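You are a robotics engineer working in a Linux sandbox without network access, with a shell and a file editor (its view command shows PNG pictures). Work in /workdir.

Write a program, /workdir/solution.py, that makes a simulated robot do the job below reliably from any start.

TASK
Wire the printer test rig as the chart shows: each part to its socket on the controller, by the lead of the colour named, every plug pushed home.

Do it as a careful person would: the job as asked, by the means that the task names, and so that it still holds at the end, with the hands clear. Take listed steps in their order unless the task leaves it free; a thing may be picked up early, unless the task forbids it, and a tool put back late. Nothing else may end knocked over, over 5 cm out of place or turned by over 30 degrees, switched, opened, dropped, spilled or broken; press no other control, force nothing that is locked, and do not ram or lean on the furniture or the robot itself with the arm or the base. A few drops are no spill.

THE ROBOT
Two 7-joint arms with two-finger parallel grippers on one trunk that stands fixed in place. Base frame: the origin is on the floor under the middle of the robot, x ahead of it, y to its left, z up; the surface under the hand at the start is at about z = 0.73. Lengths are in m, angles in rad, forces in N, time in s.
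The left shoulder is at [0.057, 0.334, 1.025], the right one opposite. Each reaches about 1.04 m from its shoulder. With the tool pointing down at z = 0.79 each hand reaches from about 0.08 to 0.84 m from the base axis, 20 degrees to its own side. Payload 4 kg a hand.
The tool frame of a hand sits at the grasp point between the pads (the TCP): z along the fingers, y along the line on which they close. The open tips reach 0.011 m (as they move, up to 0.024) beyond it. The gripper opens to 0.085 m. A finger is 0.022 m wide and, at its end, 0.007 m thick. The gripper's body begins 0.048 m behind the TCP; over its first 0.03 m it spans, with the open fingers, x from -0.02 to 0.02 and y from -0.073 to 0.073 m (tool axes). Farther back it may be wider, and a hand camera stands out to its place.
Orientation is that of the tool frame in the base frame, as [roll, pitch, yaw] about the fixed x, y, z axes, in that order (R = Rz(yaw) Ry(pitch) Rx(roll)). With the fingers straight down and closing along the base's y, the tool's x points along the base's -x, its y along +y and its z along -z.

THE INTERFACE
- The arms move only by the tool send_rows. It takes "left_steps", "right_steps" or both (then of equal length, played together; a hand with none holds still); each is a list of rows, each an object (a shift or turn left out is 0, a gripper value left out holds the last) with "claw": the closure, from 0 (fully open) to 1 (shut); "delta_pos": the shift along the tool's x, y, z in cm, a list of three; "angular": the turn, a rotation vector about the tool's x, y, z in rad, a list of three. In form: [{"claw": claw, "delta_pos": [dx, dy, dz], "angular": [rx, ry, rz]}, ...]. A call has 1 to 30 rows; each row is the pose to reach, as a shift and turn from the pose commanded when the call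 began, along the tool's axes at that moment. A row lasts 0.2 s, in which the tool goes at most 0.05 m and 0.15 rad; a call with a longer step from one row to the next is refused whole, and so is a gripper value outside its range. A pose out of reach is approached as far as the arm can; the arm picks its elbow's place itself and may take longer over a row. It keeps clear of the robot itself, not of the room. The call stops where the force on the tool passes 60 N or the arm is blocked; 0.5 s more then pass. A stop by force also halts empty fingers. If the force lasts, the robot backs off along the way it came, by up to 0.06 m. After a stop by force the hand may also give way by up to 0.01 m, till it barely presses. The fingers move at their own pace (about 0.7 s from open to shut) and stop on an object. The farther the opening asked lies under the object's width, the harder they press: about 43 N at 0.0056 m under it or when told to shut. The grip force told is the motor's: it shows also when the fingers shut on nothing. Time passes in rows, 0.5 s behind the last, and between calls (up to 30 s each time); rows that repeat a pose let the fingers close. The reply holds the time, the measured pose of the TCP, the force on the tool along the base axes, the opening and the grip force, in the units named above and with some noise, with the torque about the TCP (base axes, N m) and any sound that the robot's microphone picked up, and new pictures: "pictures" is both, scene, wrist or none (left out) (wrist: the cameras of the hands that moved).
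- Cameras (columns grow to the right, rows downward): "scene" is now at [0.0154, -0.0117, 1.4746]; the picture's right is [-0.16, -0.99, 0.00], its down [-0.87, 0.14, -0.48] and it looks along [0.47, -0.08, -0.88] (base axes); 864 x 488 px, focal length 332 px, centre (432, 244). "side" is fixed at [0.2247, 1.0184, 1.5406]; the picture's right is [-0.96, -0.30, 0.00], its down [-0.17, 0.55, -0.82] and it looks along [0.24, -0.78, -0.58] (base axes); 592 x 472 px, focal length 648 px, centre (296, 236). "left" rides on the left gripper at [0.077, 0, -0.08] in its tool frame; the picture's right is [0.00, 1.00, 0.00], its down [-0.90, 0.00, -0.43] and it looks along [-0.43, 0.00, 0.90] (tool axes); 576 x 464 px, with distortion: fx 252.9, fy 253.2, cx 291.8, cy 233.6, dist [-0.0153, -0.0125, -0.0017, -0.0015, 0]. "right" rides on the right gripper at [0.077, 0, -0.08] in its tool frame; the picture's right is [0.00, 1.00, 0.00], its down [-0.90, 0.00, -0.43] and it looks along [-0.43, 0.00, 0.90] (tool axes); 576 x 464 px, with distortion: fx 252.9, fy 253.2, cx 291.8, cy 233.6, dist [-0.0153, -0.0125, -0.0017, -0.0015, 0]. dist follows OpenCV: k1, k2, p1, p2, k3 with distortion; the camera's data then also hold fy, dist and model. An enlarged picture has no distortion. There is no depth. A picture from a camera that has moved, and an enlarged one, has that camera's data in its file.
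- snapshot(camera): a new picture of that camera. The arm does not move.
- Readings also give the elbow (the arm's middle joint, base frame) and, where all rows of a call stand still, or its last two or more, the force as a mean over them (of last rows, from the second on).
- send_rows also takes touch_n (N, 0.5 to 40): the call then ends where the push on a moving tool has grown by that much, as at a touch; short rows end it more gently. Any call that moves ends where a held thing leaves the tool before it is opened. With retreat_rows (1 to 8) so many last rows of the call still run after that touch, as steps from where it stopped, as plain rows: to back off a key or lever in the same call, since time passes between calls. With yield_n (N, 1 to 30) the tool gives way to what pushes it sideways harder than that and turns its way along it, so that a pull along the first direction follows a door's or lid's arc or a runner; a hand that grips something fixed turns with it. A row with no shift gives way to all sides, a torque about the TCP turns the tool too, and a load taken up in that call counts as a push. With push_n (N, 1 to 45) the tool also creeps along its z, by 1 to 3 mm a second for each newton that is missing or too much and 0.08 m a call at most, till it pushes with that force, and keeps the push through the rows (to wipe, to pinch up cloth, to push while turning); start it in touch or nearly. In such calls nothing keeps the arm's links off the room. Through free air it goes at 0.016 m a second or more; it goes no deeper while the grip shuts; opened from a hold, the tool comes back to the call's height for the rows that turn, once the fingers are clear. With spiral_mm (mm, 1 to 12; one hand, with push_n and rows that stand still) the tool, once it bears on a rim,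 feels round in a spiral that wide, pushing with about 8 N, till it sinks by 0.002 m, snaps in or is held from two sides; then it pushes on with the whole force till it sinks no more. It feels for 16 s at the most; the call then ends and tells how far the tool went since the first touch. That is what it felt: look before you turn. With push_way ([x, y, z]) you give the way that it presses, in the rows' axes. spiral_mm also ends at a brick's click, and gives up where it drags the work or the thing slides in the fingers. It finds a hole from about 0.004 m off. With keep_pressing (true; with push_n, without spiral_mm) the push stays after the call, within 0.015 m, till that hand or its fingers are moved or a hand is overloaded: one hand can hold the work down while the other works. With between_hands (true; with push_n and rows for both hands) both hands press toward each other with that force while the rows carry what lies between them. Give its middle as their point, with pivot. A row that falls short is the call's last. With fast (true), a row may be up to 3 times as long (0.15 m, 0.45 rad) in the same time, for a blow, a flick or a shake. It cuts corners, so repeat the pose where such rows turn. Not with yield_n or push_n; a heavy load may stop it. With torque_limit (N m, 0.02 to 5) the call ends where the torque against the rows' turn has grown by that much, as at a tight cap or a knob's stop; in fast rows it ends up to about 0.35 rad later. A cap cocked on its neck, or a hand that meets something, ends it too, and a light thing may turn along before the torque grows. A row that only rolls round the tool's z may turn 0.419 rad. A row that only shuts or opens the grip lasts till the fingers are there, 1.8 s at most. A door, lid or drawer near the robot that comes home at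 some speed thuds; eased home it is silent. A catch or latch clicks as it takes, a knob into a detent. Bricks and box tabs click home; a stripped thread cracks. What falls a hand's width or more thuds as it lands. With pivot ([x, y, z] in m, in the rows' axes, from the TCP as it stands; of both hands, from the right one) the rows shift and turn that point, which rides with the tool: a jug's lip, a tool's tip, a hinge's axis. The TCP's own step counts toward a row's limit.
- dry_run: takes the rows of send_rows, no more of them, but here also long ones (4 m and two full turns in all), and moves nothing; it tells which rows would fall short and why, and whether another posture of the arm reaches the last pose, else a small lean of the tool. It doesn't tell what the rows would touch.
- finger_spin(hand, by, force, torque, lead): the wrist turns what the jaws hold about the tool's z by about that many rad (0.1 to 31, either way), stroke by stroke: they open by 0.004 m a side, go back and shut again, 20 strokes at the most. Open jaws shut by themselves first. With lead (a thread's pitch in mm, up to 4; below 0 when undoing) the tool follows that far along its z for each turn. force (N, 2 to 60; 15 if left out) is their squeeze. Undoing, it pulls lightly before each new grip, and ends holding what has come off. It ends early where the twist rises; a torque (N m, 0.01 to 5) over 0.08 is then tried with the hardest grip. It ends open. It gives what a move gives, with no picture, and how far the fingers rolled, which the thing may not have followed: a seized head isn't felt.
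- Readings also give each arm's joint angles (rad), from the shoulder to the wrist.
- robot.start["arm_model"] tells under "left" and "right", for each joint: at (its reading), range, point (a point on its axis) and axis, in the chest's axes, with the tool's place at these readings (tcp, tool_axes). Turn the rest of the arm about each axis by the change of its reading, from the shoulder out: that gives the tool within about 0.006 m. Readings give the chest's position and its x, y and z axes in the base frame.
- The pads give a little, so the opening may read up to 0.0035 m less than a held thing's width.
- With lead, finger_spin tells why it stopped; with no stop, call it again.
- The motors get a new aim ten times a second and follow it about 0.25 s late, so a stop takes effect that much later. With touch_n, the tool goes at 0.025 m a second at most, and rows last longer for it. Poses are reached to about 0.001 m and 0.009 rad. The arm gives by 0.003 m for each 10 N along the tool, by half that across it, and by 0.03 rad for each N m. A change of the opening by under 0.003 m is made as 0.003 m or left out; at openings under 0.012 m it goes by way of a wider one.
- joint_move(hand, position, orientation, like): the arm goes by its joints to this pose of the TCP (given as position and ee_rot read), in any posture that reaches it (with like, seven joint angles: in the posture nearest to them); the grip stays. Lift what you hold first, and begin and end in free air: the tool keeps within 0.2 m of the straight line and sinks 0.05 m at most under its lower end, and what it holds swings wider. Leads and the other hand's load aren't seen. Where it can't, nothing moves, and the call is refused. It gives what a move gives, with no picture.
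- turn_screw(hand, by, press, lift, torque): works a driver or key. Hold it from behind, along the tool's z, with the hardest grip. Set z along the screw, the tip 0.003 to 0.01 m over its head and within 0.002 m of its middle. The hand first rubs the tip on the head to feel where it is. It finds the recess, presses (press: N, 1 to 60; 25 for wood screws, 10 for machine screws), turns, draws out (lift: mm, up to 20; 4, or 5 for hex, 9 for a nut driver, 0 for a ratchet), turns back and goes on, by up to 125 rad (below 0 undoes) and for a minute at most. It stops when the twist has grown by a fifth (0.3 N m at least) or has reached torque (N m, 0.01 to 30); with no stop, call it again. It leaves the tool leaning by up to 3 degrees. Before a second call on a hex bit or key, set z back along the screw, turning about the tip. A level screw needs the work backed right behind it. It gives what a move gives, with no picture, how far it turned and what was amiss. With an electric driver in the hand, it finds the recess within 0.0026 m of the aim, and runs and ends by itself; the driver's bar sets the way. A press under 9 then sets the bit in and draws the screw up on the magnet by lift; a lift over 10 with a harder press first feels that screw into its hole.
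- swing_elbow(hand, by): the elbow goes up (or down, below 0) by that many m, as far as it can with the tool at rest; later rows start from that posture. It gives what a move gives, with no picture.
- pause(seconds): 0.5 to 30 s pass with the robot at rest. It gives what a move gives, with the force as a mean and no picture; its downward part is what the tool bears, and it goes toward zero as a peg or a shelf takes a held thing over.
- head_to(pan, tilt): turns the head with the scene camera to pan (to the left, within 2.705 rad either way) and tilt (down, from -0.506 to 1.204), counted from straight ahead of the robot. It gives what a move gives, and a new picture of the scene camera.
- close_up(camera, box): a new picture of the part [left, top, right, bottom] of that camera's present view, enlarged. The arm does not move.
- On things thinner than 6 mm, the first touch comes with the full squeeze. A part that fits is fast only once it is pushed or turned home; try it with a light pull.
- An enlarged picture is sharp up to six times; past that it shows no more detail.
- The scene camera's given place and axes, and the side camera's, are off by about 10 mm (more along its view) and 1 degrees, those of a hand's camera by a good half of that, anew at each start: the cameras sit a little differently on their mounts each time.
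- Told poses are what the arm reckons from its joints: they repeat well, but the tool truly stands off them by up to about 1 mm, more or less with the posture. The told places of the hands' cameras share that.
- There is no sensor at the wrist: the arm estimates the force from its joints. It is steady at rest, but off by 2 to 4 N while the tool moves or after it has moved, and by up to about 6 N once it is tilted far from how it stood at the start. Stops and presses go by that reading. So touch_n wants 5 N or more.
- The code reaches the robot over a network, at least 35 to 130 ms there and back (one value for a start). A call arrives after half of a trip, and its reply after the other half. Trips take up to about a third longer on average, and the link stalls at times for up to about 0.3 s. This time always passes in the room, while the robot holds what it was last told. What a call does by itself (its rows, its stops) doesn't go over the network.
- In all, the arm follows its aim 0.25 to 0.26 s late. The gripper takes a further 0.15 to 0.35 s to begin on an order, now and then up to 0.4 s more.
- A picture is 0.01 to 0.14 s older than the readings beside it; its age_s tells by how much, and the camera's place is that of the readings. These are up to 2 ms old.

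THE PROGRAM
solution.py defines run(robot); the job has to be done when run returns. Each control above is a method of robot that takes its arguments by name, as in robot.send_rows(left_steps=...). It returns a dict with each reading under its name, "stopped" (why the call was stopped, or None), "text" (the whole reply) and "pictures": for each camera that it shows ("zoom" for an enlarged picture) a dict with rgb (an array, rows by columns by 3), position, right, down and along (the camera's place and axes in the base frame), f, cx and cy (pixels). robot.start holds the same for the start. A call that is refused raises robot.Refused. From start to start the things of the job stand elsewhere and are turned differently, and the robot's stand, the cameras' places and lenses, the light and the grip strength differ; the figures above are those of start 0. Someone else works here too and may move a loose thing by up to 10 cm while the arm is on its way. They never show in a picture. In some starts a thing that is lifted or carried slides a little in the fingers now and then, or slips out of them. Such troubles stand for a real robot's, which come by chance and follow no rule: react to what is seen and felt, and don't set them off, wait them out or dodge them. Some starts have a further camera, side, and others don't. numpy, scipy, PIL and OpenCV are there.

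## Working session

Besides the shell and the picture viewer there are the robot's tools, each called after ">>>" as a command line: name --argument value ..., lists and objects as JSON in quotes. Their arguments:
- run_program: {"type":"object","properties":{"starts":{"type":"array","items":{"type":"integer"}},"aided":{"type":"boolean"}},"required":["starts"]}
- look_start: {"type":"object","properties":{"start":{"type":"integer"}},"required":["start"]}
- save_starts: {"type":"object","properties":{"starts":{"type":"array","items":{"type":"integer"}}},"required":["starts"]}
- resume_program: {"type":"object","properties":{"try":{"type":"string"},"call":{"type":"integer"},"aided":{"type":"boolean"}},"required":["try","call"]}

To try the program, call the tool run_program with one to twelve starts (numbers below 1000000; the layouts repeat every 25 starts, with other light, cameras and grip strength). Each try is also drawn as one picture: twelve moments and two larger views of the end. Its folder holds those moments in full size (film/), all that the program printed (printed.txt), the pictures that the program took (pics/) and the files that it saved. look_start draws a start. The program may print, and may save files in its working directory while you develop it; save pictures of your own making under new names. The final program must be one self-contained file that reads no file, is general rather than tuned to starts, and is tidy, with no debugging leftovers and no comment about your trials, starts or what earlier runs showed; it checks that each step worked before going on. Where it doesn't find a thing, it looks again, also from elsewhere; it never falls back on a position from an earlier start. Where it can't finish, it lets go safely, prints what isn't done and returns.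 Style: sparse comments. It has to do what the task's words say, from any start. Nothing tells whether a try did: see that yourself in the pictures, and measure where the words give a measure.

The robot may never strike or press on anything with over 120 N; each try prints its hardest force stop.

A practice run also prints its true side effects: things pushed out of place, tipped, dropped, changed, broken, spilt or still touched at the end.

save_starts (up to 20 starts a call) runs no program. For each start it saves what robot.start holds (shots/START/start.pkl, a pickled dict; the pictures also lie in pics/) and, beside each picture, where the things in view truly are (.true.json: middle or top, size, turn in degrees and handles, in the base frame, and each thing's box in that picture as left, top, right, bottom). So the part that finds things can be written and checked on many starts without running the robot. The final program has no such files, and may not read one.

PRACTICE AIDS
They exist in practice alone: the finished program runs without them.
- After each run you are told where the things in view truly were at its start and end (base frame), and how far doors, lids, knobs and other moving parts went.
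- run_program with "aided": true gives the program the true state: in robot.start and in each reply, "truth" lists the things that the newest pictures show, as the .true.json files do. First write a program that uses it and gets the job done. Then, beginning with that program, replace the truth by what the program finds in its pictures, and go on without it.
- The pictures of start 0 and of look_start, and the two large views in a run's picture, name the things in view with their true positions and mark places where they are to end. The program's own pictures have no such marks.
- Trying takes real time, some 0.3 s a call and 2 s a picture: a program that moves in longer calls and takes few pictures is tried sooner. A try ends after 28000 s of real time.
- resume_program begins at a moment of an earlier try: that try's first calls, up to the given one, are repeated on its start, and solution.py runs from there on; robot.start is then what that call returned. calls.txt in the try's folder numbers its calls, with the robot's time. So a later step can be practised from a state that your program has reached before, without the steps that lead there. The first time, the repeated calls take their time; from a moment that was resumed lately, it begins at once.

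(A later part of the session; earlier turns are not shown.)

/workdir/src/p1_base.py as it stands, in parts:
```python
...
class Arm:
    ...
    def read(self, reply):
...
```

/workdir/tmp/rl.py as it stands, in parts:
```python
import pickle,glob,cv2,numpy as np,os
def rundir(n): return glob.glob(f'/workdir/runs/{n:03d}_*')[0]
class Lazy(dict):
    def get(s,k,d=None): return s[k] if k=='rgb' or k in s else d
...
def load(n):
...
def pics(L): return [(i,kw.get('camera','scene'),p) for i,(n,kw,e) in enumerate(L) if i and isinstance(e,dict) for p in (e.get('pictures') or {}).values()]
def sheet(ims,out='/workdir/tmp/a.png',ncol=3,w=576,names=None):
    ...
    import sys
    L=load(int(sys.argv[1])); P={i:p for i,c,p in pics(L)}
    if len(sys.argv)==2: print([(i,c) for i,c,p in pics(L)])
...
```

>>> run_program --starts '[0,1,2,3,4,5,6,7,8,9,10,11]' --aided true

```text
start 0: the program ran to its end; ended at 10 s after 8 calls; force stops 0; side effects: none; picture: runs/007_start0/film.png
truly, at the start (base frame, m): blue test lead middle [0.53, -0.053, 0.733]; blue lead plug middle [0.629, -0.017, 0.737], turned -91.0 degrees; blue lead plug middle [0.627, -0.093, 0.737], turned -91.0 degrees; red test lead middle [0.476, 0.11, 0.733]; red lead plug middle [0.582, 0.128, 0.737], turned -101.0 degrees; red lead plug middle [0.567, 0.053, 0.737], turned -101.0 degrees; green test lead middle [0.426, 0.314, 0.733]; green lead plug middle [0.507, 0.384, 0.737], turned -70.0 degrees; green lead plug middle [0.533, 0.313, 0.737], turned -70.0 degrees; yellow test lead middle [0.516, -0.3, 0.733]; yellow lead plug middle [0.62, -0.275, 0.737], turned -97.0 degrees; yellow lead plug middle [0.61, -0.351, 0.737], turned -97.0 degrees; purple test lead middle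 [0.5, -0.185, 0.733]; purple lead plug middle [0.603, -0.158, 0.737], turned -97.0 degrees; purple lead plug middle [0.595, -0.234, 0.737], turned -97.0 degrees; orange test lead middle [0.437, 0.224, 0.733]
truly, at the end (base frame, m): blue test lead middle [0.53, -0.053, 0.733]; blue lead plug middle [0.629, -0.017, 0.737], turned -91.0 degrees; blue lead plug middle [0.627, -0.093, 0.737], turned -91.0 degrees; red test lead middle [0.476, 0.11, 0.733]; red lead plug middle [0.582, 0.128, 0.737], turned -101.0 degrees; red lead plug middle [0.567, 0.053, 0.737], turned -101.0 degrees; green test lead middle [0.426, 0.314, 0.733]; green lead plug middle [0.507, 0.384, 0.737], turned -70.0 degrees; green lead plug middle [0.533, 0.313, 0.737], turned -70.0 degrees; yellow test lead middle [0.516, -0.3, 0.733]; yellow lead plug middle [0.62, -0.275, 0.737], turned -97.0 degrees; yellow lead plug middle [0.61, -0.351, 0.737], turned -97.0 degrees; purple test lead middle [0.5, -0.185, 0.733]; purple lead plug middle [0.603, -0.158, 0.737], turned -97.0 degrees; purple lead plug middle [0.595, -0.234, 0.737], turned -97.0 degrees; orange test lead middle [0.437, 0.224, 0.733]
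left Pose(position=array([0.4196, 0.5505, 1.07  ]), heading=np.float64(1.570587875632151), lean=np.float64(-0.0030000038047993784), roll=np.float64(0.001592646422851276)) [-0.969  0.326 -0.586  1.447  0.178  1.428  1.951]
right Pose(position=array([ 0.4194, -0.5503,  1.0704]), heading=np.float64(-1.5685878756321507), lean=np.float64(-0.0030000038047993784), roll=np.float64(-0.0015926464228512756)) [-0.96   0.321 -0.571  1.447  0.171  1.426  1.96 ]

start 1: the program ran to its end; ended at 20 s after 8 calls; force stops 0; side effects: none; picture: runs/007_start1/film.png
truly, at the start (base frame, m): blue test lead middle [0.813, 0.081, 0.733]; blue lead plug middle [0.708, 0.076, 0.737], turned 72.0 degrees; blue lead plug middle [0.732, 0.148, 0.737], turned 72.0 degrees; red test lead middle [0.805, 0.012, 0.735]; red lead plug middle [0.747, -0.078, 0.737], turned 126.0 degrees; red lead plug middle [0.702, -0.017, 0.737], turned 126.0 degrees; green test lead middle [0.807, -0.346, 0.733]; green lead plug middle [0.704, -0.316, 0.737], turned 53.0 degrees; green lead plug middle [0.749, -0.255, 0.737], turned 53.0 degrees; yellow test lead middle [0.865, 0.31, 0.733]; yellow lead plug middle [0.782, 0.244, 0.737], turned 107.0 degrees; yellow lead plug middle [0.759, 0.317, 0.737], turned 107.0 degrees; purple test lead middle [0.784, 0.277, 0.74]; purple lead plug middle [0.693, 0.222, 0.737], turned 99.0 degrees; purple lead plug middle [0.681, 0.297, 0.737], turned 99.0 degrees; orange test lead middle [0.779, -0.188, 0.733]
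truly, at the end (base frame, m): blue test lead middle [0.813, 0.081, 0.733]; blue lead plug middle [0.708, 0.076, 0.737], turned 72.0 degrees; blue lead plug middle [0.732, 0.148, 0.737], turned 72.0 degrees; red test lead middle [0.805, 0.012, 0.735]; red lead plug middle [0.747, -0.078, 0.737], turned 126.0 degrees; red lead plug middle [0.702, -0.017, 0.737], turned 126.0 degrees; green test lead middle [0.807, -0.346, 0.733]; green lead plug middle [0.704, -0.316, 0.737], turned 53.0 degrees; green lead plug middle [0.749, -0.255, 0.737], turned 53.0 degrees; yellow test lead middle [0.865, 0.31, 0.733]; yellow lead plug middle [0.782, 0.244, 0.737], turned 107.0 degrees; yellow lead plug middle [0.759, 0.317, 0.737], turned 107.0 degrees; purple test lead middle [0.784, 0.277, 0.74]; purple lead plug middle [0.693, 0.222, 0.737], turned 99.0 degrees; purple lead plug middle [0.681, 0.297, 0.737], turned 99.0 degrees; orange test lead middle [0.779, -0.188, 0.733]
left Pose(position=array([0.4204, 0.5499, 1.0696]), heading=np.float64(1.5745998389230964), lean=np.float64(-0.002000012907194811), roll=np.float64(-0.0035926464044576402)) [-0.963  0.321 -0.576  1.452  0.171  1.417  1.953]
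right Pose(position=array([ 0.4193, -0.5506,  1.0707]), heading=np.float64(-1.5725926535897932), lean=np.float64(-2.0536951985410395e-19), roll=np.float64(-0.0015926535897931142)) [-0.993  0.33  -0.625  1.445  0.194  1.429  1.936]

start 2: the program ran to its end; ended at 9 s after 8 calls; force stops 0; side effects: none; picture: runs/007_start2/film.png
truly, at the start (base frame, m): blue test lead middle [0.778, 0.159, 0.733]; blue lead plug middle [0.691, 0.1, 0.737], turned 103.0 degrees; blue lead plug middle [0.674, 0.174, 0.737], turned 103.0 degrees; red test lead middle [0.776, 0.008, 0.733]; red lead plug middle [0.673, -0.02, 0.737], turned 85.0 degrees; red lead plug middle [0.68, 0.055, 0.737], turned 85.0 degrees; green test lead middle [0.792, -0.27, 0.733]; green lead plug middle [0.694, -0.321, 0.737], turned 99.0 degrees; green lead plug middle [0.691, -0.233, 0.737], turned 91.0 degrees; yellow test lead middle [0.803, 0.41, 0.733]; yellow lead plug middle [0.704, 0.371, 0.737], turned 91.0 degrees; yellow lead plug middle [0.703, 0.447, 0.737], turned 91.0 degrees; purple test lead middle [0.758, 0.291, 0.733]; purple lead plug middle [0.657, 0.258, 0.737], turned 87.0 degrees; purple lead plug middle [0.66, 0.334, 0.737], turned 88.0 degrees; orange test lead middle [0.752, -0.152, 0.733]
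truly, at the end (base frame, m): blue test lead middle [0.778, 0.159, 0.733]; blue lead plug middle [0.691, 0.1, 0.737], turned 103.0 degrees; blue lead plug middle [0.674, 0.174, 0.737], turned 103.0 degrees; red test lead middle [0.776, 0.008, 0.733]; red lead plug middle [0.673, -0.02, 0.737], turned 85.0 degrees; red lead plug middle [0.68, 0.055, 0.737], turned 85.0 degrees; green test lead middle [0.792, -0.27, 0.733]; green lead plug middle [0.694, -0.321, 0.737], turned 99.0 degrees; green lead plug middle [0.691, -0.233, 0.737], turned 91.0 degrees; yellow test lead middle [0.803, 0.41, 0.733]; yellow lead plug middle [0.704, 0.371, 0.737], turned 91.0 degrees; yellow lead plug middle [0.703, 0.447, 0.737], turned 91.0 degrees; purple test lead middle [0.758, 0.291, 0.733]; purple lead plug middle [0.657, 0.258, 0.737], turned 87.0 degrees; purple lead plug middle [0.66, 0.334, 0.737], turned 88.0 degrees; orange test lead middle [0.752, -0.152, 0.733]
left Pose(position=array([0.42  , 0.5504, 1.0705]), heading=np.float64(1.5725874682744525), lean=np.float64(0.0020000067218535382), roll=np.float64(-0.0025926484044763794)) [-0.986  0.326 -0.613  1.45   0.188  1.421  1.941]
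right Pose(position=array([ 0.4193, -0.5505,  1.0703]), heading=np.float64(-1.5695962462582411), lean=np.float64(-0.0010000064536103128), roll=np.float64(0.0035926517934589644)) [-0.981  0.323 -0.599  1.45   0.18   1.421  1.953]

start 3: the program ran to its end; ended at 10 s after 8 calls; force stops 0; side effects: none; picture: runs/007_start3/film.png
truly, at the start (base frame, m): blue test lead middle [0.772, 0.075, 0.735]; blue lead plug middle [0.674, 0.096, 0.737], turned 55.0 degrees; blue lead plug middle [0.71, 0.163, 0.737], turned 56.0 degrees; red test lead middle [0.761, -0.012, 0.734]; red lead plug middle [0.645, -0.024, 0.737], turned 80.0 degrees; red lead plug middle [0.681, 0.04, 0.738], turned 85.0 degrees; green test lead middle [0.709, -0.34, 0.733]; green lead plug middle [0.603, -0.33, 0.737], turned 64.0 degrees; green lead plug middle [0.637, -0.261, 0.737], turned 64.0 degrees; yellow test lead middle [0.757, 0.428, 0.733]; yellow lead plug middle [0.651, 0.425, 0.737], turned 71.0 degrees; yellow lead plug middle [0.676, 0.497, 0.737], turned 71.0 degrees; purple test lead middle [0.836, 0.242, 0.733]; purple lead plug middle [0.733, 0.214, 0.737], turned 84.0 degrees; purple lead plug middle [0.74, 0.289, 0.737], turned 84.0 degrees; orange test lead middle [0.787, -0.164, 0.733]
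truly, at the end (base frame, m): blue test lead middle [0.772, 0.075, 0.735]; blue lead plug middle [0.674, 0.096, 0.737], turned 55.0 degrees; blue lead plug middle [0.71, 0.163, 0.737], turned 56.0 degrees; red test lead middle [0.761, -0.012, 0.734]; red lead plug middle [0.645, -0.024, 0.737], turned 80.0 degrees; red lead plug middle [0.681, 0.04, 0.738], turned 85.0 degrees; green test lead middle [0.709, -0.34, 0.733]; green lead plug middle [0.603, -0.33, 0.737], turned 64.0 degrees; green lead plug middle [0.637, -0.261, 0.737], turned 64.0 degrees; yellow test lead middle [0.757, 0.428, 0.733]; yellow lead plug middle [0.651, 0.425, 0.737], turned 71.0 degrees; yellow lead plug middle [0.676, 0.497, 0.737], turned 71.0 degrees; purple test lead middle [0.836, 0.242, 0.733]; purple lead plug middle [0.733, 0.214, 0.737], turned 84.0 degrees; purple lead plug middle [0.74, 0.289, 0.737], turned 84.0 degrees; orange test lead middle [0.787, -0.164, 0.733]
left Pose(position=array([0.421 , 0.5493, 1.0701]), heading=np.float64(1.5705782829519288), lean=np.float64(-0.0040000258141831046), roll=np.float64(0.003592624848479286)) [-0.974  0.33  -0.602  1.443  0.185  1.429  1.943]
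right Pose(position=array([ 0.4193, -0.5502,  1.0704]), heading=np.float64(-1.572593246243354), lean=np.float64(0.0010000001756190473), roll=np.float64(-0.0005926532934664194)) [-0.97   0.321 -0.588  1.452  0.18   1.421  1.95 ]

start 4: the program ran to its end; ended at 22 s after 8 calls; force stops 0; side effects: none; picture: runs/007_start4/film.png
truly, at the start (base frame, m): blue test lead middle [0.524, -0.006, 0.733]; blue lead plug middle [0.627, 0.013, 0.737], turned -100.0 degrees; blue lead plug middle [0.614, -0.062, 0.737], turned -100.0 degrees; red test lead middle [0.506, 0.14, 0.733]; red lead plug middle [0.614, 0.135, 0.737], turned -113.0 degrees; red lead plug middle [0.583, 0.066, 0.737], turned -112.0 degrees; green test lead middle [0.474, 0.348, 0.733]; green lead plug middle [0.572, 0.391, 0.737], turned -87.0 degrees; green lead plug middle [0.575, 0.315, 0.737], turned -87.0 degrees; yellow test lead middle [0.455, -0.304, 0.733]; yellow lead plug middle [0.558, -0.277, 0.737], turned -96.0 degrees; yellow lead plug middle [0.55, -0.352, 0.737], turned -96.0 degrees; purple test lead middle [0.517, -0.138, 0.733]; purple lead plug middle [0.62, -0.112, 0.737], turned -97.0 degrees; purple lead plug middle [0.611, -0.187, 0.737], turned -97.0 degrees; orange test lead middle [0.471, 0.186, 0.734]
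truly, at the end (base frame, m): blue test lead middle [0.524, -0.006, 0.733]; blue lead plug middle [0.627, 0.013, 0.737], turned -100.0 degrees; blue lead plug middle [0.614, -0.062, 0.737], turned -100.0 degrees; red test lead middle [0.506, 0.14, 0.733]; red lead plug middle [0.614, 0.135, 0.737], turned -113.0 degrees; red lead plug middle [0.583, 0.066, 0.737], turned -112.0 degrees; green test lead middle [0.474, 0.348, 0.733]; green lead plug middle [0.572, 0.391, 0.737], turned -87.0 degrees; green lead plug middle [0.575, 0.315, 0.737], turned -87.0 degrees; yellow test lead middle [0.455, -0.304, 0.733]; yellow lead plug middle [0.558, -0.277, 0.737], turned -96.0 degrees; yellow lead plug middle [0.55, -0.352, 0.737], turned -96.0 degrees; purple test lead middle [0.517, -0.138, 0.733]; purple lead plug middle [0.62, -0.112, 0.737], turned -97.0 degrees; purple lead plug middle [0.611, -0.187, 0.737], turned -97.0 degrees; orange test lead middle [0.471, 0.186, 0.734]
left Pose(position=array([0.4202, 0.5496, 1.0697]), heading=np.float64(1.5745894682820438), lean=np.float64(-0.0020000025365413733), roll=np.float64(0.001592650404484303)) [-0.955  0.323 -0.567  1.449  0.173  1.424  1.951]
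right Pose(position=array([ 0.4195, -0.5506,  1.0696]), heading=np.float64(-1.569610616860178), lean=np.float64(-0.005000032267535273), roll=np.float64(0.0035926086815238154)) [-0.969  0.321 -0.578  1.452  0.169  1.419  1.962]

start 5: the program ran to its end; ended at 9 s after 8 calls; force stops 0; side effects: none; picture: runs/007_start5/film.png
truly, at the start (base frame, m): blue test lead middle [0.52, -0.145, 0.733]; blue lead plug middle [0.609, -0.09, 0.737], turned -79.0 degrees; blue lead plug middle [0.623, -0.165, 0.737], turned -79.0 degrees; red test lead middle [0.523, -0.001, 0.734]; red lead plug middle [0.633, 0.012, 0.737], turned -101.0 degrees; red lead plug middle [0.61, -0.049, 0.737], turned -94.0 degrees; green test lead middle [0.514, 0.333, 0.733]; green lead plug middle [0.621, 0.336, 0.737], turned -109.0 degrees; green lead plug middle [0.596, 0.264, 0.737], turned -109.0 degrees; yellow test lead middle [0.518, -0.46, 0.733]; yellow lead plug middle [0.585, -0.376, 0.737], turned -60.0 degrees; yellow lead plug middle [0.623, -0.442, 0.737], turned -60.0 degrees; purple test lead middle [0.45, -0.182, 0.734]; purple lead plug middle [0.548, -0.139, 0.737], turned -87.0 degrees; purple lead plug middle [0.551, -0.215, 0.737], turned -88.0 degrees; orange test lead middle [0.499, 0.083, 0.733]
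truly, at the end (base frame, m): blue test lead middle [0.52, -0.145, 0.733]; blue lead plug middle [0.609, -0.09, 0.737], turned -79.0 degrees; blue lead plug middle [0.623, -0.165, 0.737], turned -79.0 degrees; red test lead middle [0.523, -0.001, 0.734]; red lead plug middle [0.633, 0.012, 0.737], turned -101.0 degrees; red lead plug middle [0.61, -0.049, 0.737], turned -94.0 degrees; green test lead middle [0.514, 0.333, 0.733]; green lead plug middle [0.621, 0.336, 0.737], turned -109.0 degrees; green lead plug middle [0.596, 0.264, 0.737], turned -109.0 degrees; yellow test lead middle [0.518, -0.46, 0.733]; yellow lead plug middle [0.585, -0.376, 0.737], turned -60.0 degrees; yellow lead plug middle [0.623, -0.442, 0.737], turned -60.0 degrees; purple test lead middle [0.45, -0.182, 0.734]; purple lead plug middle [0.548, -0.139, 0.737], turned -87.0 degrees; purple lead plug middle [0.551, -0.215, 0.737], turned -88.0 degrees; orange test lead middle [0.499, 0.083, 0.733]
left Pose(position=array([0.4195, 0.5505, 1.0701]), heading=np.float64(1.5705958388975425), lean=np.float64(-0.0020000025365413737), roll=np.float64(-0.001592650404484303)) [-0.979  0.323 -0.597  1.45   0.18   1.421  1.95 ]
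right Pose(position=array([ 0.42  , -0.5501,  1.0702]), heading=np.float64(-1.5745854682564895), lean=np.float64(0.0020000129071948126), roll=np.float64(0.00359264640445764)) [-0.976  0.321 -0.595  1.454  0.182  1.417  1.944]

start 6: the program ran to its end; ended at 9 s after 8 calls; force stops 0; side effects: none; picture: runs/007_start6/film.png
truly, at the start (base frame, m): blue test lead middle [0.485, -0.153, 0.734]; blue lead plug middle [0.572, -0.082, 0.737], turned -68.0 degrees; blue lead plug middle [0.584, -0.165, 0.738], turned -71.0 degrees; red test lead middle [0.478, 0.018, 0.733]; red lead plug middle [0.581, 0.049, 0.737], turned -94.0 degrees; red lead plug middle [0.575, -0.027, 0.737], turned -94.0 degrees; green test lead middle [0.405, 0.328, 0.733]; green lead plug middle [0.512, 0.319, 0.737], turned -115.0 degrees; green lead plug middle [0.479, 0.25, 0.737], turned -115.0 degrees; yellow test lead middle [0.437, -0.31, 0.733]; yellow lead plug middle [0.542, -0.324, 0.737], turned -118.0 degrees; yellow lead plug middle [0.507, -0.391, 0.737], turned -118.0 degrees; purple test lead middle [0.497, -0.228, 0.734]; purple lead plug middle [0.598, -0.197, 0.737], turned -95.0 degrees; purple lead plug middle [0.595, -0.273, 0.737], turned -94.0 degrees; orange test lead middle [0.452, 0.197, 0.733]
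truly, at the end (base frame, m): blue test lead middle [0.485, -0.153, 0.734]; blue lead plug middle [0.572, -0.082, 0.737], turned -68.0 degrees; blue lead plug middle [0.584, -0.165, 0.738], turned -71.0 degrees; red test lead middle [0.478, 0.018, 0.733]; red lead plug middle [0.581, 0.049, 0.737], turned -94.0 degrees; red lead plug middle [0.575, -0.027, 0.737], turned -94.0 degrees; green test lead middle [0.405, 0.328, 0.733]; green lead plug middle [0.512, 0.319, 0.737], turned -115.0 degrees; green lead plug middle [0.479, 0.25, 0.737], turned -115.0 degrees; yellow test lead middle [0.437, -0.31, 0.733]; yellow lead plug middle [0.542, -0.324, 0.737], turned -118.0 degrees; yellow lead plug middle [0.507, -0.391, 0.737], turned -118.0 degrees; purple test lead middle [0.497, -0.228, 0.734]; purple lead plug middle [0.598, -0.197, 0.737], turned -95.0 degrees; purple lead plug middle [0.595, -0.273, 0.737], turned -94.0 degrees; orange test lead middle [0.452, 0.197, 0.733]
left Pose(position=array([0.4198, 0.5506, 1.0697]), heading=np.float64(1.5706106168601783), lean=np.float64(-0.005000032267535274), roll=np.float64(-0.0035926086815238154)) [-0.977  0.325 -0.592  1.45   0.176  1.421  1.953]
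right Pose(position=array([ 0.4201, -0.5498,  1.0698]), heading=np.float64(-1.5755998389230967), lean=np.float64(-0.002000012907194812), roll=np.float64(0.003592646404457639)) [-0.976  0.323 -0.593  1.452  0.178  1.419  1.946]

start 7: the program ran to its end; ended at 9 s after 8 calls; force stops 0; side effects: none; picture: runs/007_start7/film.png
truly, at the start (base frame, m): blue test lead middle [0.498, -0.139, 0.733]; blue lead plug middle [0.599, -0.112, 0.737], turned -96.0 degrees; blue lead plug middle [0.591, -0.188, 0.737], turned -96.0 degrees; red test lead middle [0.512, -0.006, 0.733]; red lead plug middle [0.614, 0.028, 0.737], turned -93.0 degrees; red lead plug middle [0.61, -0.048, 0.737], turned -93.0 degrees; green test lead middle [0.425, 0.284, 0.733]; green lead plug middle [0.532, 0.287, 0.737], turned -109.0 degrees; green lead plug middle [0.507, 0.215, 0.737], turned -109.0 degrees; yellow test lead middle [0.469, -0.425, 0.733]; yellow lead plug middle [0.574, -0.409, 0.737], turned -102.0 degrees; yellow lead plug middle [0.558, -0.483, 0.737], turned -102.0 degrees; purple test lead middle [0.505, -0.259, 0.733]; purple lead plug middle [0.607, -0.29, 0.737], turned -128.0 degrees; purple lead plug middle [0.561, -0.35, 0.737], turned -128.0 degrees; orange test lead middle [0.421, 0.066, 0.733]
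truly, at the end (base frame, m): blue test lead middle [0.498, -0.139, 0.733]; blue lead plug middle [0.599, -0.112, 0.737], turned -96.0 degrees; blue lead plug middle [0.591, -0.188, 0.737], turned -96.0 degrees; red test lead middle [0.512, -0.006, 0.733]; red lead plug middle [0.614, 0.028, 0.737], turned -93.0 degrees; red lead plug middle [0.61, -0.048, 0.737], turned -93.0 degrees; green test lead middle [0.425, 0.284, 0.733]; green lead plug middle [0.532, 0.287, 0.737], turned -109.0 degrees; green lead plug middle [0.507, 0.215, 0.737], turned -109.0 degrees; yellow test lead middle [0.469, -0.425, 0.733]; yellow lead plug middle [0.574, -0.409, 0.737], turned -102.0 degrees; yellow lead plug middle [0.558, -0.483, 0.737], turned -102.0 degrees; purple test lead middle [0.505, -0.259, 0.733]; purple lead plug middle [0.607, -0.29, 0.737], turned -128.0 degrees; purple lead plug middle [0.561, -0.35, 0.737], turned -128.0 degrees; orange test lead middle [0.421, 0.066, 0.733]
left Pose(position=array([0.4195, 0.5504, 1.0702]), heading=np.float64(1.57058546825649), lean=np.float64(-0.0020000129071948117), roll=np.float64(0.00359264640445764)) [-0.974  0.328 -0.597  1.445  0.183  1.428  1.946]
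right Pose(position=array([ 0.4196, -0.5502,  1.0706]), heading=np.float64(-1.568594431548104), lean=np.float64(-0.0030000005268543324), roll=np.float64(0.0005926509228537582)) [-0.967  0.323 -0.583  1.447  0.175  1.424  1.957]

start 8: the program ran to its end; ended at 9 s after 8 calls; force stops 0; side effects: none; picture: runs/007_start8/film.png
truly, at the start (base frame, m): blue test lead middle [0.525, -0.141, 0.733]; blue lead plug middle [0.627, -0.114, 0.737], turned -96.0 degrees; blue lead plug middle [0.619, -0.19, 0.737], turned -96.0 degrees; red test lead middle [0.495, -0.017, 0.733]; red lead plug middle [0.599, 0.008, 0.737], turned -97.0 degrees; red lead plug middle [0.589, -0.067, 0.737], turned -97.0 degrees; green test lead middle [0.436, 0.297, 0.733]; green lead plug middle [0.542, 0.31, 0.737], turned -103.0 degrees; green lead plug middle [0.524, 0.237, 0.737], turned -103.0 degrees; yellow test lead middle [0.413, -0.366, 0.733]; yellow lead plug middle [0.52, -0.363, 0.737], turned -109.0 degrees; yellow lead plug middle [0.495, -0.435, 0.737], turned -109.0 degrees; purple test lead middle [0.44, -0.189, 0.734]; purple lead plug middle [0.538, -0.147, 0.737], turned -88.0 degrees; purple lead plug middle [0.541, -0.223, 0.737], turned -88.0 degrees; orange test lead middle [0.51, 0.082, 0.733]
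truly, at the end (base frame, m): blue test lead middle [0.525, -0.141, 0.733]; blue lead plug middle [0.627, -0.114, 0.737], turned -96.0 degrees; blue lead plug middle [0.619, -0.19, 0.737], turned -96.0 degrees; red test lead middle [0.495, -0.017, 0.733]; red lead plug middle [0.599, 0.008, 0.737], turned -97.0 degrees; red lead plug middle [0.589, -0.067, 0.737], turned -97.0 degrees; green test lead middle [0.436, 0.297, 0.733]; green lead plug middle [0.542, 0.31, 0.737], turned -103.0 degrees; green lead plug middle [0.524, 0.237, 0.737], turned -103.0 degrees; yellow test lead middle [0.413, -0.366, 0.733]; yellow lead plug middle [0.52, -0.363, 0.737], turned -109.0 degrees; yellow lead plug middle [0.495, -0.435, 0.737], turned -109.0 degrees; purple test lead middle [0.44, -0.189, 0.734]; purple lead plug middle [0.538, -0.147, 0.737], turned -88.0 degrees; purple lead plug middle [0.541, -0.223, 0.737], turned -88.0 degrees; orange test lead middle [0.51, 0.082, 0.733]
left Pose(position=array([0.4205, 0.5501, 1.0699]), heading=np.float64(1.5705894682820443), lean=np.float64(0.002000002536541373), roll=np.float64(-0.001592650404484303)) [-0.974  0.323 -0.595  1.45   0.182  1.419  1.948]
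right Pose(position=array([ 0.4197, -0.5512,  1.0697]), heading=np.float64(-1.5725958388975427), lean=np.float64(-0.0020000025365413737), roll=np.float64(0.0015926504044843032)) [-0.963  0.321 -0.572  1.45   0.171  1.419  1.958]

start 9: the program ran to its end; ended at 10 s after 8 calls; force stops 0; side effects: none; picture: runs/007_start9/film.png
truly, at the start (base frame, m): blue test lead middle [0.803, 0.085, 0.733]; blue lead plug middle [0.702, 0.058, 0.737], turned 84.0 degrees; blue lead plug middle [0.71, 0.134, 0.737], turned 84.0 degrees; red test lead middle [0.833, -0.017, 0.733]; red lead plug middle [0.74, -0.069, 0.737], turned 98.0 degrees; red lead plug middle [0.729, 0.006, 0.737], turned 98.0 degrees; green test lead middle [0.87, -0.275, 0.733]; green lead plug middle [0.771, -0.314, 0.737], turned 91.0 degrees; green lead plug middle [0.77, -0.238, 0.737], turned 91.0 degrees; yellow test lead middle [0.824, 0.367, 0.733]; yellow lead plug middle [0.731, 0.33, 0.737], turned 90.0 degrees; yellow lead plug middle [0.717, 0.392, 0.737], turned 91.0 degrees; purple test lead middle [0.814, 0.262, 0.733]; purple lead plug middle [0.731, 0.193, 0.737], turned 110.0 degrees; purple lead plug middle [0.709, 0.264, 0.737], turned 110.0 degrees; orange test lead middle [0.816, -0.168, 0.733]
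truly, at the end (base frame, m): blue test lead middle [0.803, 0.085, 0.733]; blue lead plug middle [0.702, 0.058, 0.737], turned 84.0 degrees; blue lead plug middle [0.71, 0.134, 0.737], turned 84.0 degrees; red test lead middle [0.833, -0.017, 0.733]; red lead plug middle [0.74, -0.069, 0.737], turned 98.0 degrees; red lead plug middle [0.729, 0.006, 0.737], turned 98.0 degrees; green test lead middle [0.87, -0.275, 0.733]; green lead plug middle [0.771, -0.314, 0.737], turned 91.0 degrees; green lead plug middle [0.77, -0.238, 0.737], turned 91.0 degrees; yellow test lead middle [0.824, 0.367, 0.733]; yellow lead plug middle [0.731, 0.33, 0.737], turned 90.0 degrees; yellow lead plug middle [0.717, 0.392, 0.737], turned 91.0 degrees; purple test lead middle [0.814, 0.262, 0.733]; purple lead plug middle [0.731, 0.193, 0.737], turned 110.0 degrees; purple lead plug middle [0.709, 0.264, 0.737], turned 110.0 degrees; orange test lead middle [0.816, -0.168, 0.733]
left Pose(position=array([0.4198, 0.5504, 1.0702]), heading=np.float64(1.569592653589793), lean=np.float64(2.5763043399602334e-20), roll=np.float64(-0.0005926535897932243)) [-0.976  0.325 -0.599  1.449  0.183  1.422  1.948]
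right Pose(position=array([ 0.4206, -0.5493,  1.0702]), heading=np.float64(-1.5705990241925507), lean=np.float64(0.004000005073042164), roll=np.float64(-0.001592640848570612)) [-0.955  0.323 -0.576  1.449  0.18   1.424  1.946]

start 10: the program ran to its end; ended at 11 s after 8 calls; force stops 0; side effects: none; picture: runs/007_start10/film.png
truly, at the start (base frame, m): blue test lead middle [0.794, 0.127, 0.733]; blue lead plug middle [0.698, 0.086, 0.737], turned 92.0 degrees; blue lead plug middle [0.695, 0.162, 0.737], turned 92.0 degrees; red test lead middle [0.817, -0.08, 0.733]; red lead plug middle [0.71, -0.087, 0.737], turned 73.0 degrees; red lead plug middle [0.732, -0.014, 0.737], turned 73.0 degrees; green test lead middle [0.859, -0.241, 0.733]; green lead plug middle [0.781, -0.314, 0.737], turned 113.0 degrees; green lead plug middle [0.752, -0.244, 0.737], turned 113.0 degrees; yellow test lead middle [0.844, 0.408, 0.733]; yellow lead plug middle [0.755, 0.348, 0.737], turned 103.0 degrees; yellow lead plug middle [0.738, 0.422, 0.737], turned 103.0 degrees; purple test lead middle [0.804, 0.221, 0.733]; purple lead plug middle [0.698, 0.209, 0.737], turned 75.0 degrees; purple lead plug middle [0.718, 0.283, 0.737], turned 75.0 degrees; orange test lead middle [0.785, -0.181, 0.733]
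truly, at the end (base frame, m): blue test lead middle [0.794, 0.127, 0.733]; blue lead plug middle [0.698, 0.086, 0.737], turned 92.0 degrees; blue lead plug middle [0.695, 0.162, 0.737], turned 92.0 degrees; red test lead middle [0.817, -0.08, 0.733]; red lead plug middle [0.71, -0.087, 0.737], turned 73.0 degrees; red lead plug middle [0.732, -0.014, 0.737], turned 73.0 degrees; green test lead middle [0.859, -0.241, 0.733]; green lead plug middle [0.781, -0.314, 0.737], turned 113.0 degrees; green lead plug middle [0.752, -0.244, 0.737], turned 113.0 degrees; yellow test lead middle [0.844, 0.408, 0.733]; yellow lead plug middle [0.755, 0.348, 0.737], turned 103.0 degrees; yellow lead plug middle [0.738, 0.422, 0.737], turned 103.0 degrees; purple test lead middle [0.804, 0.221, 0.733]; purple lead plug middle [0.698, 0.209, 0.737], turned 75.0 degrees; purple lead plug middle [0.718, 0.283, 0.737], turned 75.0 degrees; orange test lead middle [0.785, -0.181, 0.733]
left Pose(position=array([0.4193, 0.5506, 1.0702]), heading=np.float64(1.5725854682564897), lean=np.float64(-0.002000012907194812), roll=np.float64(0.00359264640445764)) [-0.962  0.323 -0.576  1.447  0.176  1.426  1.953]
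right Pose(position=array([ 0.4199, -0.5505,  1.0705]), heading=np.float64(-1.5686070242276582), lean=np.float64(-0.004000025814183105), roll=np.float64(0.003592624848479286)) [-0.972  0.323 -0.586  1.449  0.173  1.421  1.957]

start 11: the program ran to its end; ended at 9 s after 8 calls; force stops 0; side effects: none; picture: runs/007_start11/film.png
truly, at the start (base frame, m): blue test lead middle [0.502, -0.123, 0.733]; blue lead plug middle [0.606, -0.113, 0.737], turned -106.0 degrees; blue lead plug middle [0.586, -0.186, 0.737], turned -106.0 degrees; red test lead middle [0.511, -0.001, 0.733]; red lead plug middle [0.611, 0.038, 0.737], turned -89.0 degrees; red lead plug middle [0.611, -0.038, 0.737], turned -89.0 degrees; green test lead middle [0.484, 0.273, 0.733]; green lead plug middle [0.587, 0.3, 0.737], turned -96.0 degrees; green lead plug middle [0.58, 0.225, 0.737], turned -96.0 degrees; yellow test lead middle [0.482, -0.427, 0.733]; yellow lead plug middle [0.571, -0.368, 0.737], turned -77.0 degrees; yellow lead plug middle [0.588, -0.442, 0.737], turned -77.0 degrees; purple test lead middle [0.474, -0.274, 0.733]; purple lead plug middle [0.57, -0.228, 0.737], turned -85.0 degrees; purple lead plug middle [0.577, -0.304, 0.737], turned -85.0 degrees; orange test lead middle [0.476, 0.157, 0.733]
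truly, at the end (base frame, m): blue test lead middle [0.502, -0.123, 0.733]; blue lead plug middle [0.606, -0.113, 0.737], turned -106.0 degrees; blue lead plug middle [0.586, -0.186, 0.737], turned -106.0 degrees; red test lead middle [0.511, -0.001, 0.733]; red lead plug middle [0.611, 0.038, 0.737], turned -89.0 degrees; red lead plug middle [0.611, -0.038, 0.737], turned -89.0 degrees; green test lead middle [0.484, 0.273, 0.733]; green lead plug middle [0.587, 0.3, 0.737], turned -96.0 degrees; green lead plug middle [0.58, 0.225, 0.737], turned -96.0 degrees; yellow test lead middle [0.482, -0.427, 0.733]; yellow lead plug middle [0.571, -0.368, 0.737], turned -77.0 degrees; yellow lead plug middle [0.588, -0.442, 0.737], turned -77.0 degrees; purple test lead middle [0.474, -0.274, 0.733]; purple lead plug middle [0.57, -0.228, 0.737], turned -85.0 degrees; purple lead plug middle [0.577, -0.304, 0.737], turned -85.0 degrees; orange test lead middle [0.476, 0.157, 0.733]
left Pose(position=array([0.4196, 0.5498, 1.0698]), heading=np.float64(1.5725934682821157), lean=np.float64(0.002000000165930667), roll=np.float64(0.0004073455955140719)) [-0.979  0.325 -0.604  1.452  0.185  1.421  1.941]
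right Pose(position=array([ 0.4193, -0.5504,  1.0702]), heading=np.float64(-1.573592653589793), lean=np.float64(2.1363679948009073e-19), roll=np.float64(0.0015926535897931142)) [-0.972  0.321 -0.588  1.452  0.178  1.421  1.95 ]
```

```bash
cd /workdir; python3 - <<'E'
import re
s=open('tmp/rl.py').read()
s=s.replace("def rundir(n): return glob.glob(f'/workdir/runs/{n:03d}_*')[0]","def rundir(n):\n    a,b=str(n).split('_'); return f'/workdir/runs/{int(a):03d}_start{b}'")
s=s.replace("L=load(int(sys.argv[1]))","L=load(sys.argv[1])")
open('tmp/rl.py','w').write(s)
E
python3 - <<'E'
import sys; sys.path.insert(0,'/workdir/tmp')
from rl import *
ims=[]
for s in range(12):
    P=pics(load(f'7_{s}')); ims.append(P[1][2]['rgb'])
    if s==0: print([(i,c,p['f'],p['file']) for i,c,p in P])
sheet(ims,ncol=3,w=640,names=list(range(12)))
E
```

```text
[(5, 'scene', 331.8, '/workdir/runs/007_start0/pics/006_scene.png'), (6, 'scene', 571.1, '/workdir/runs/007_start0/pics/007_zoom.png'), (7, 'scene', 1137.7, '/workdir/runs/007_start0/pics/008_zoom.png'), (8, 'scene', 1137.7, '/workdir/runs/007_start0/pics/009_zoom.png')]
```

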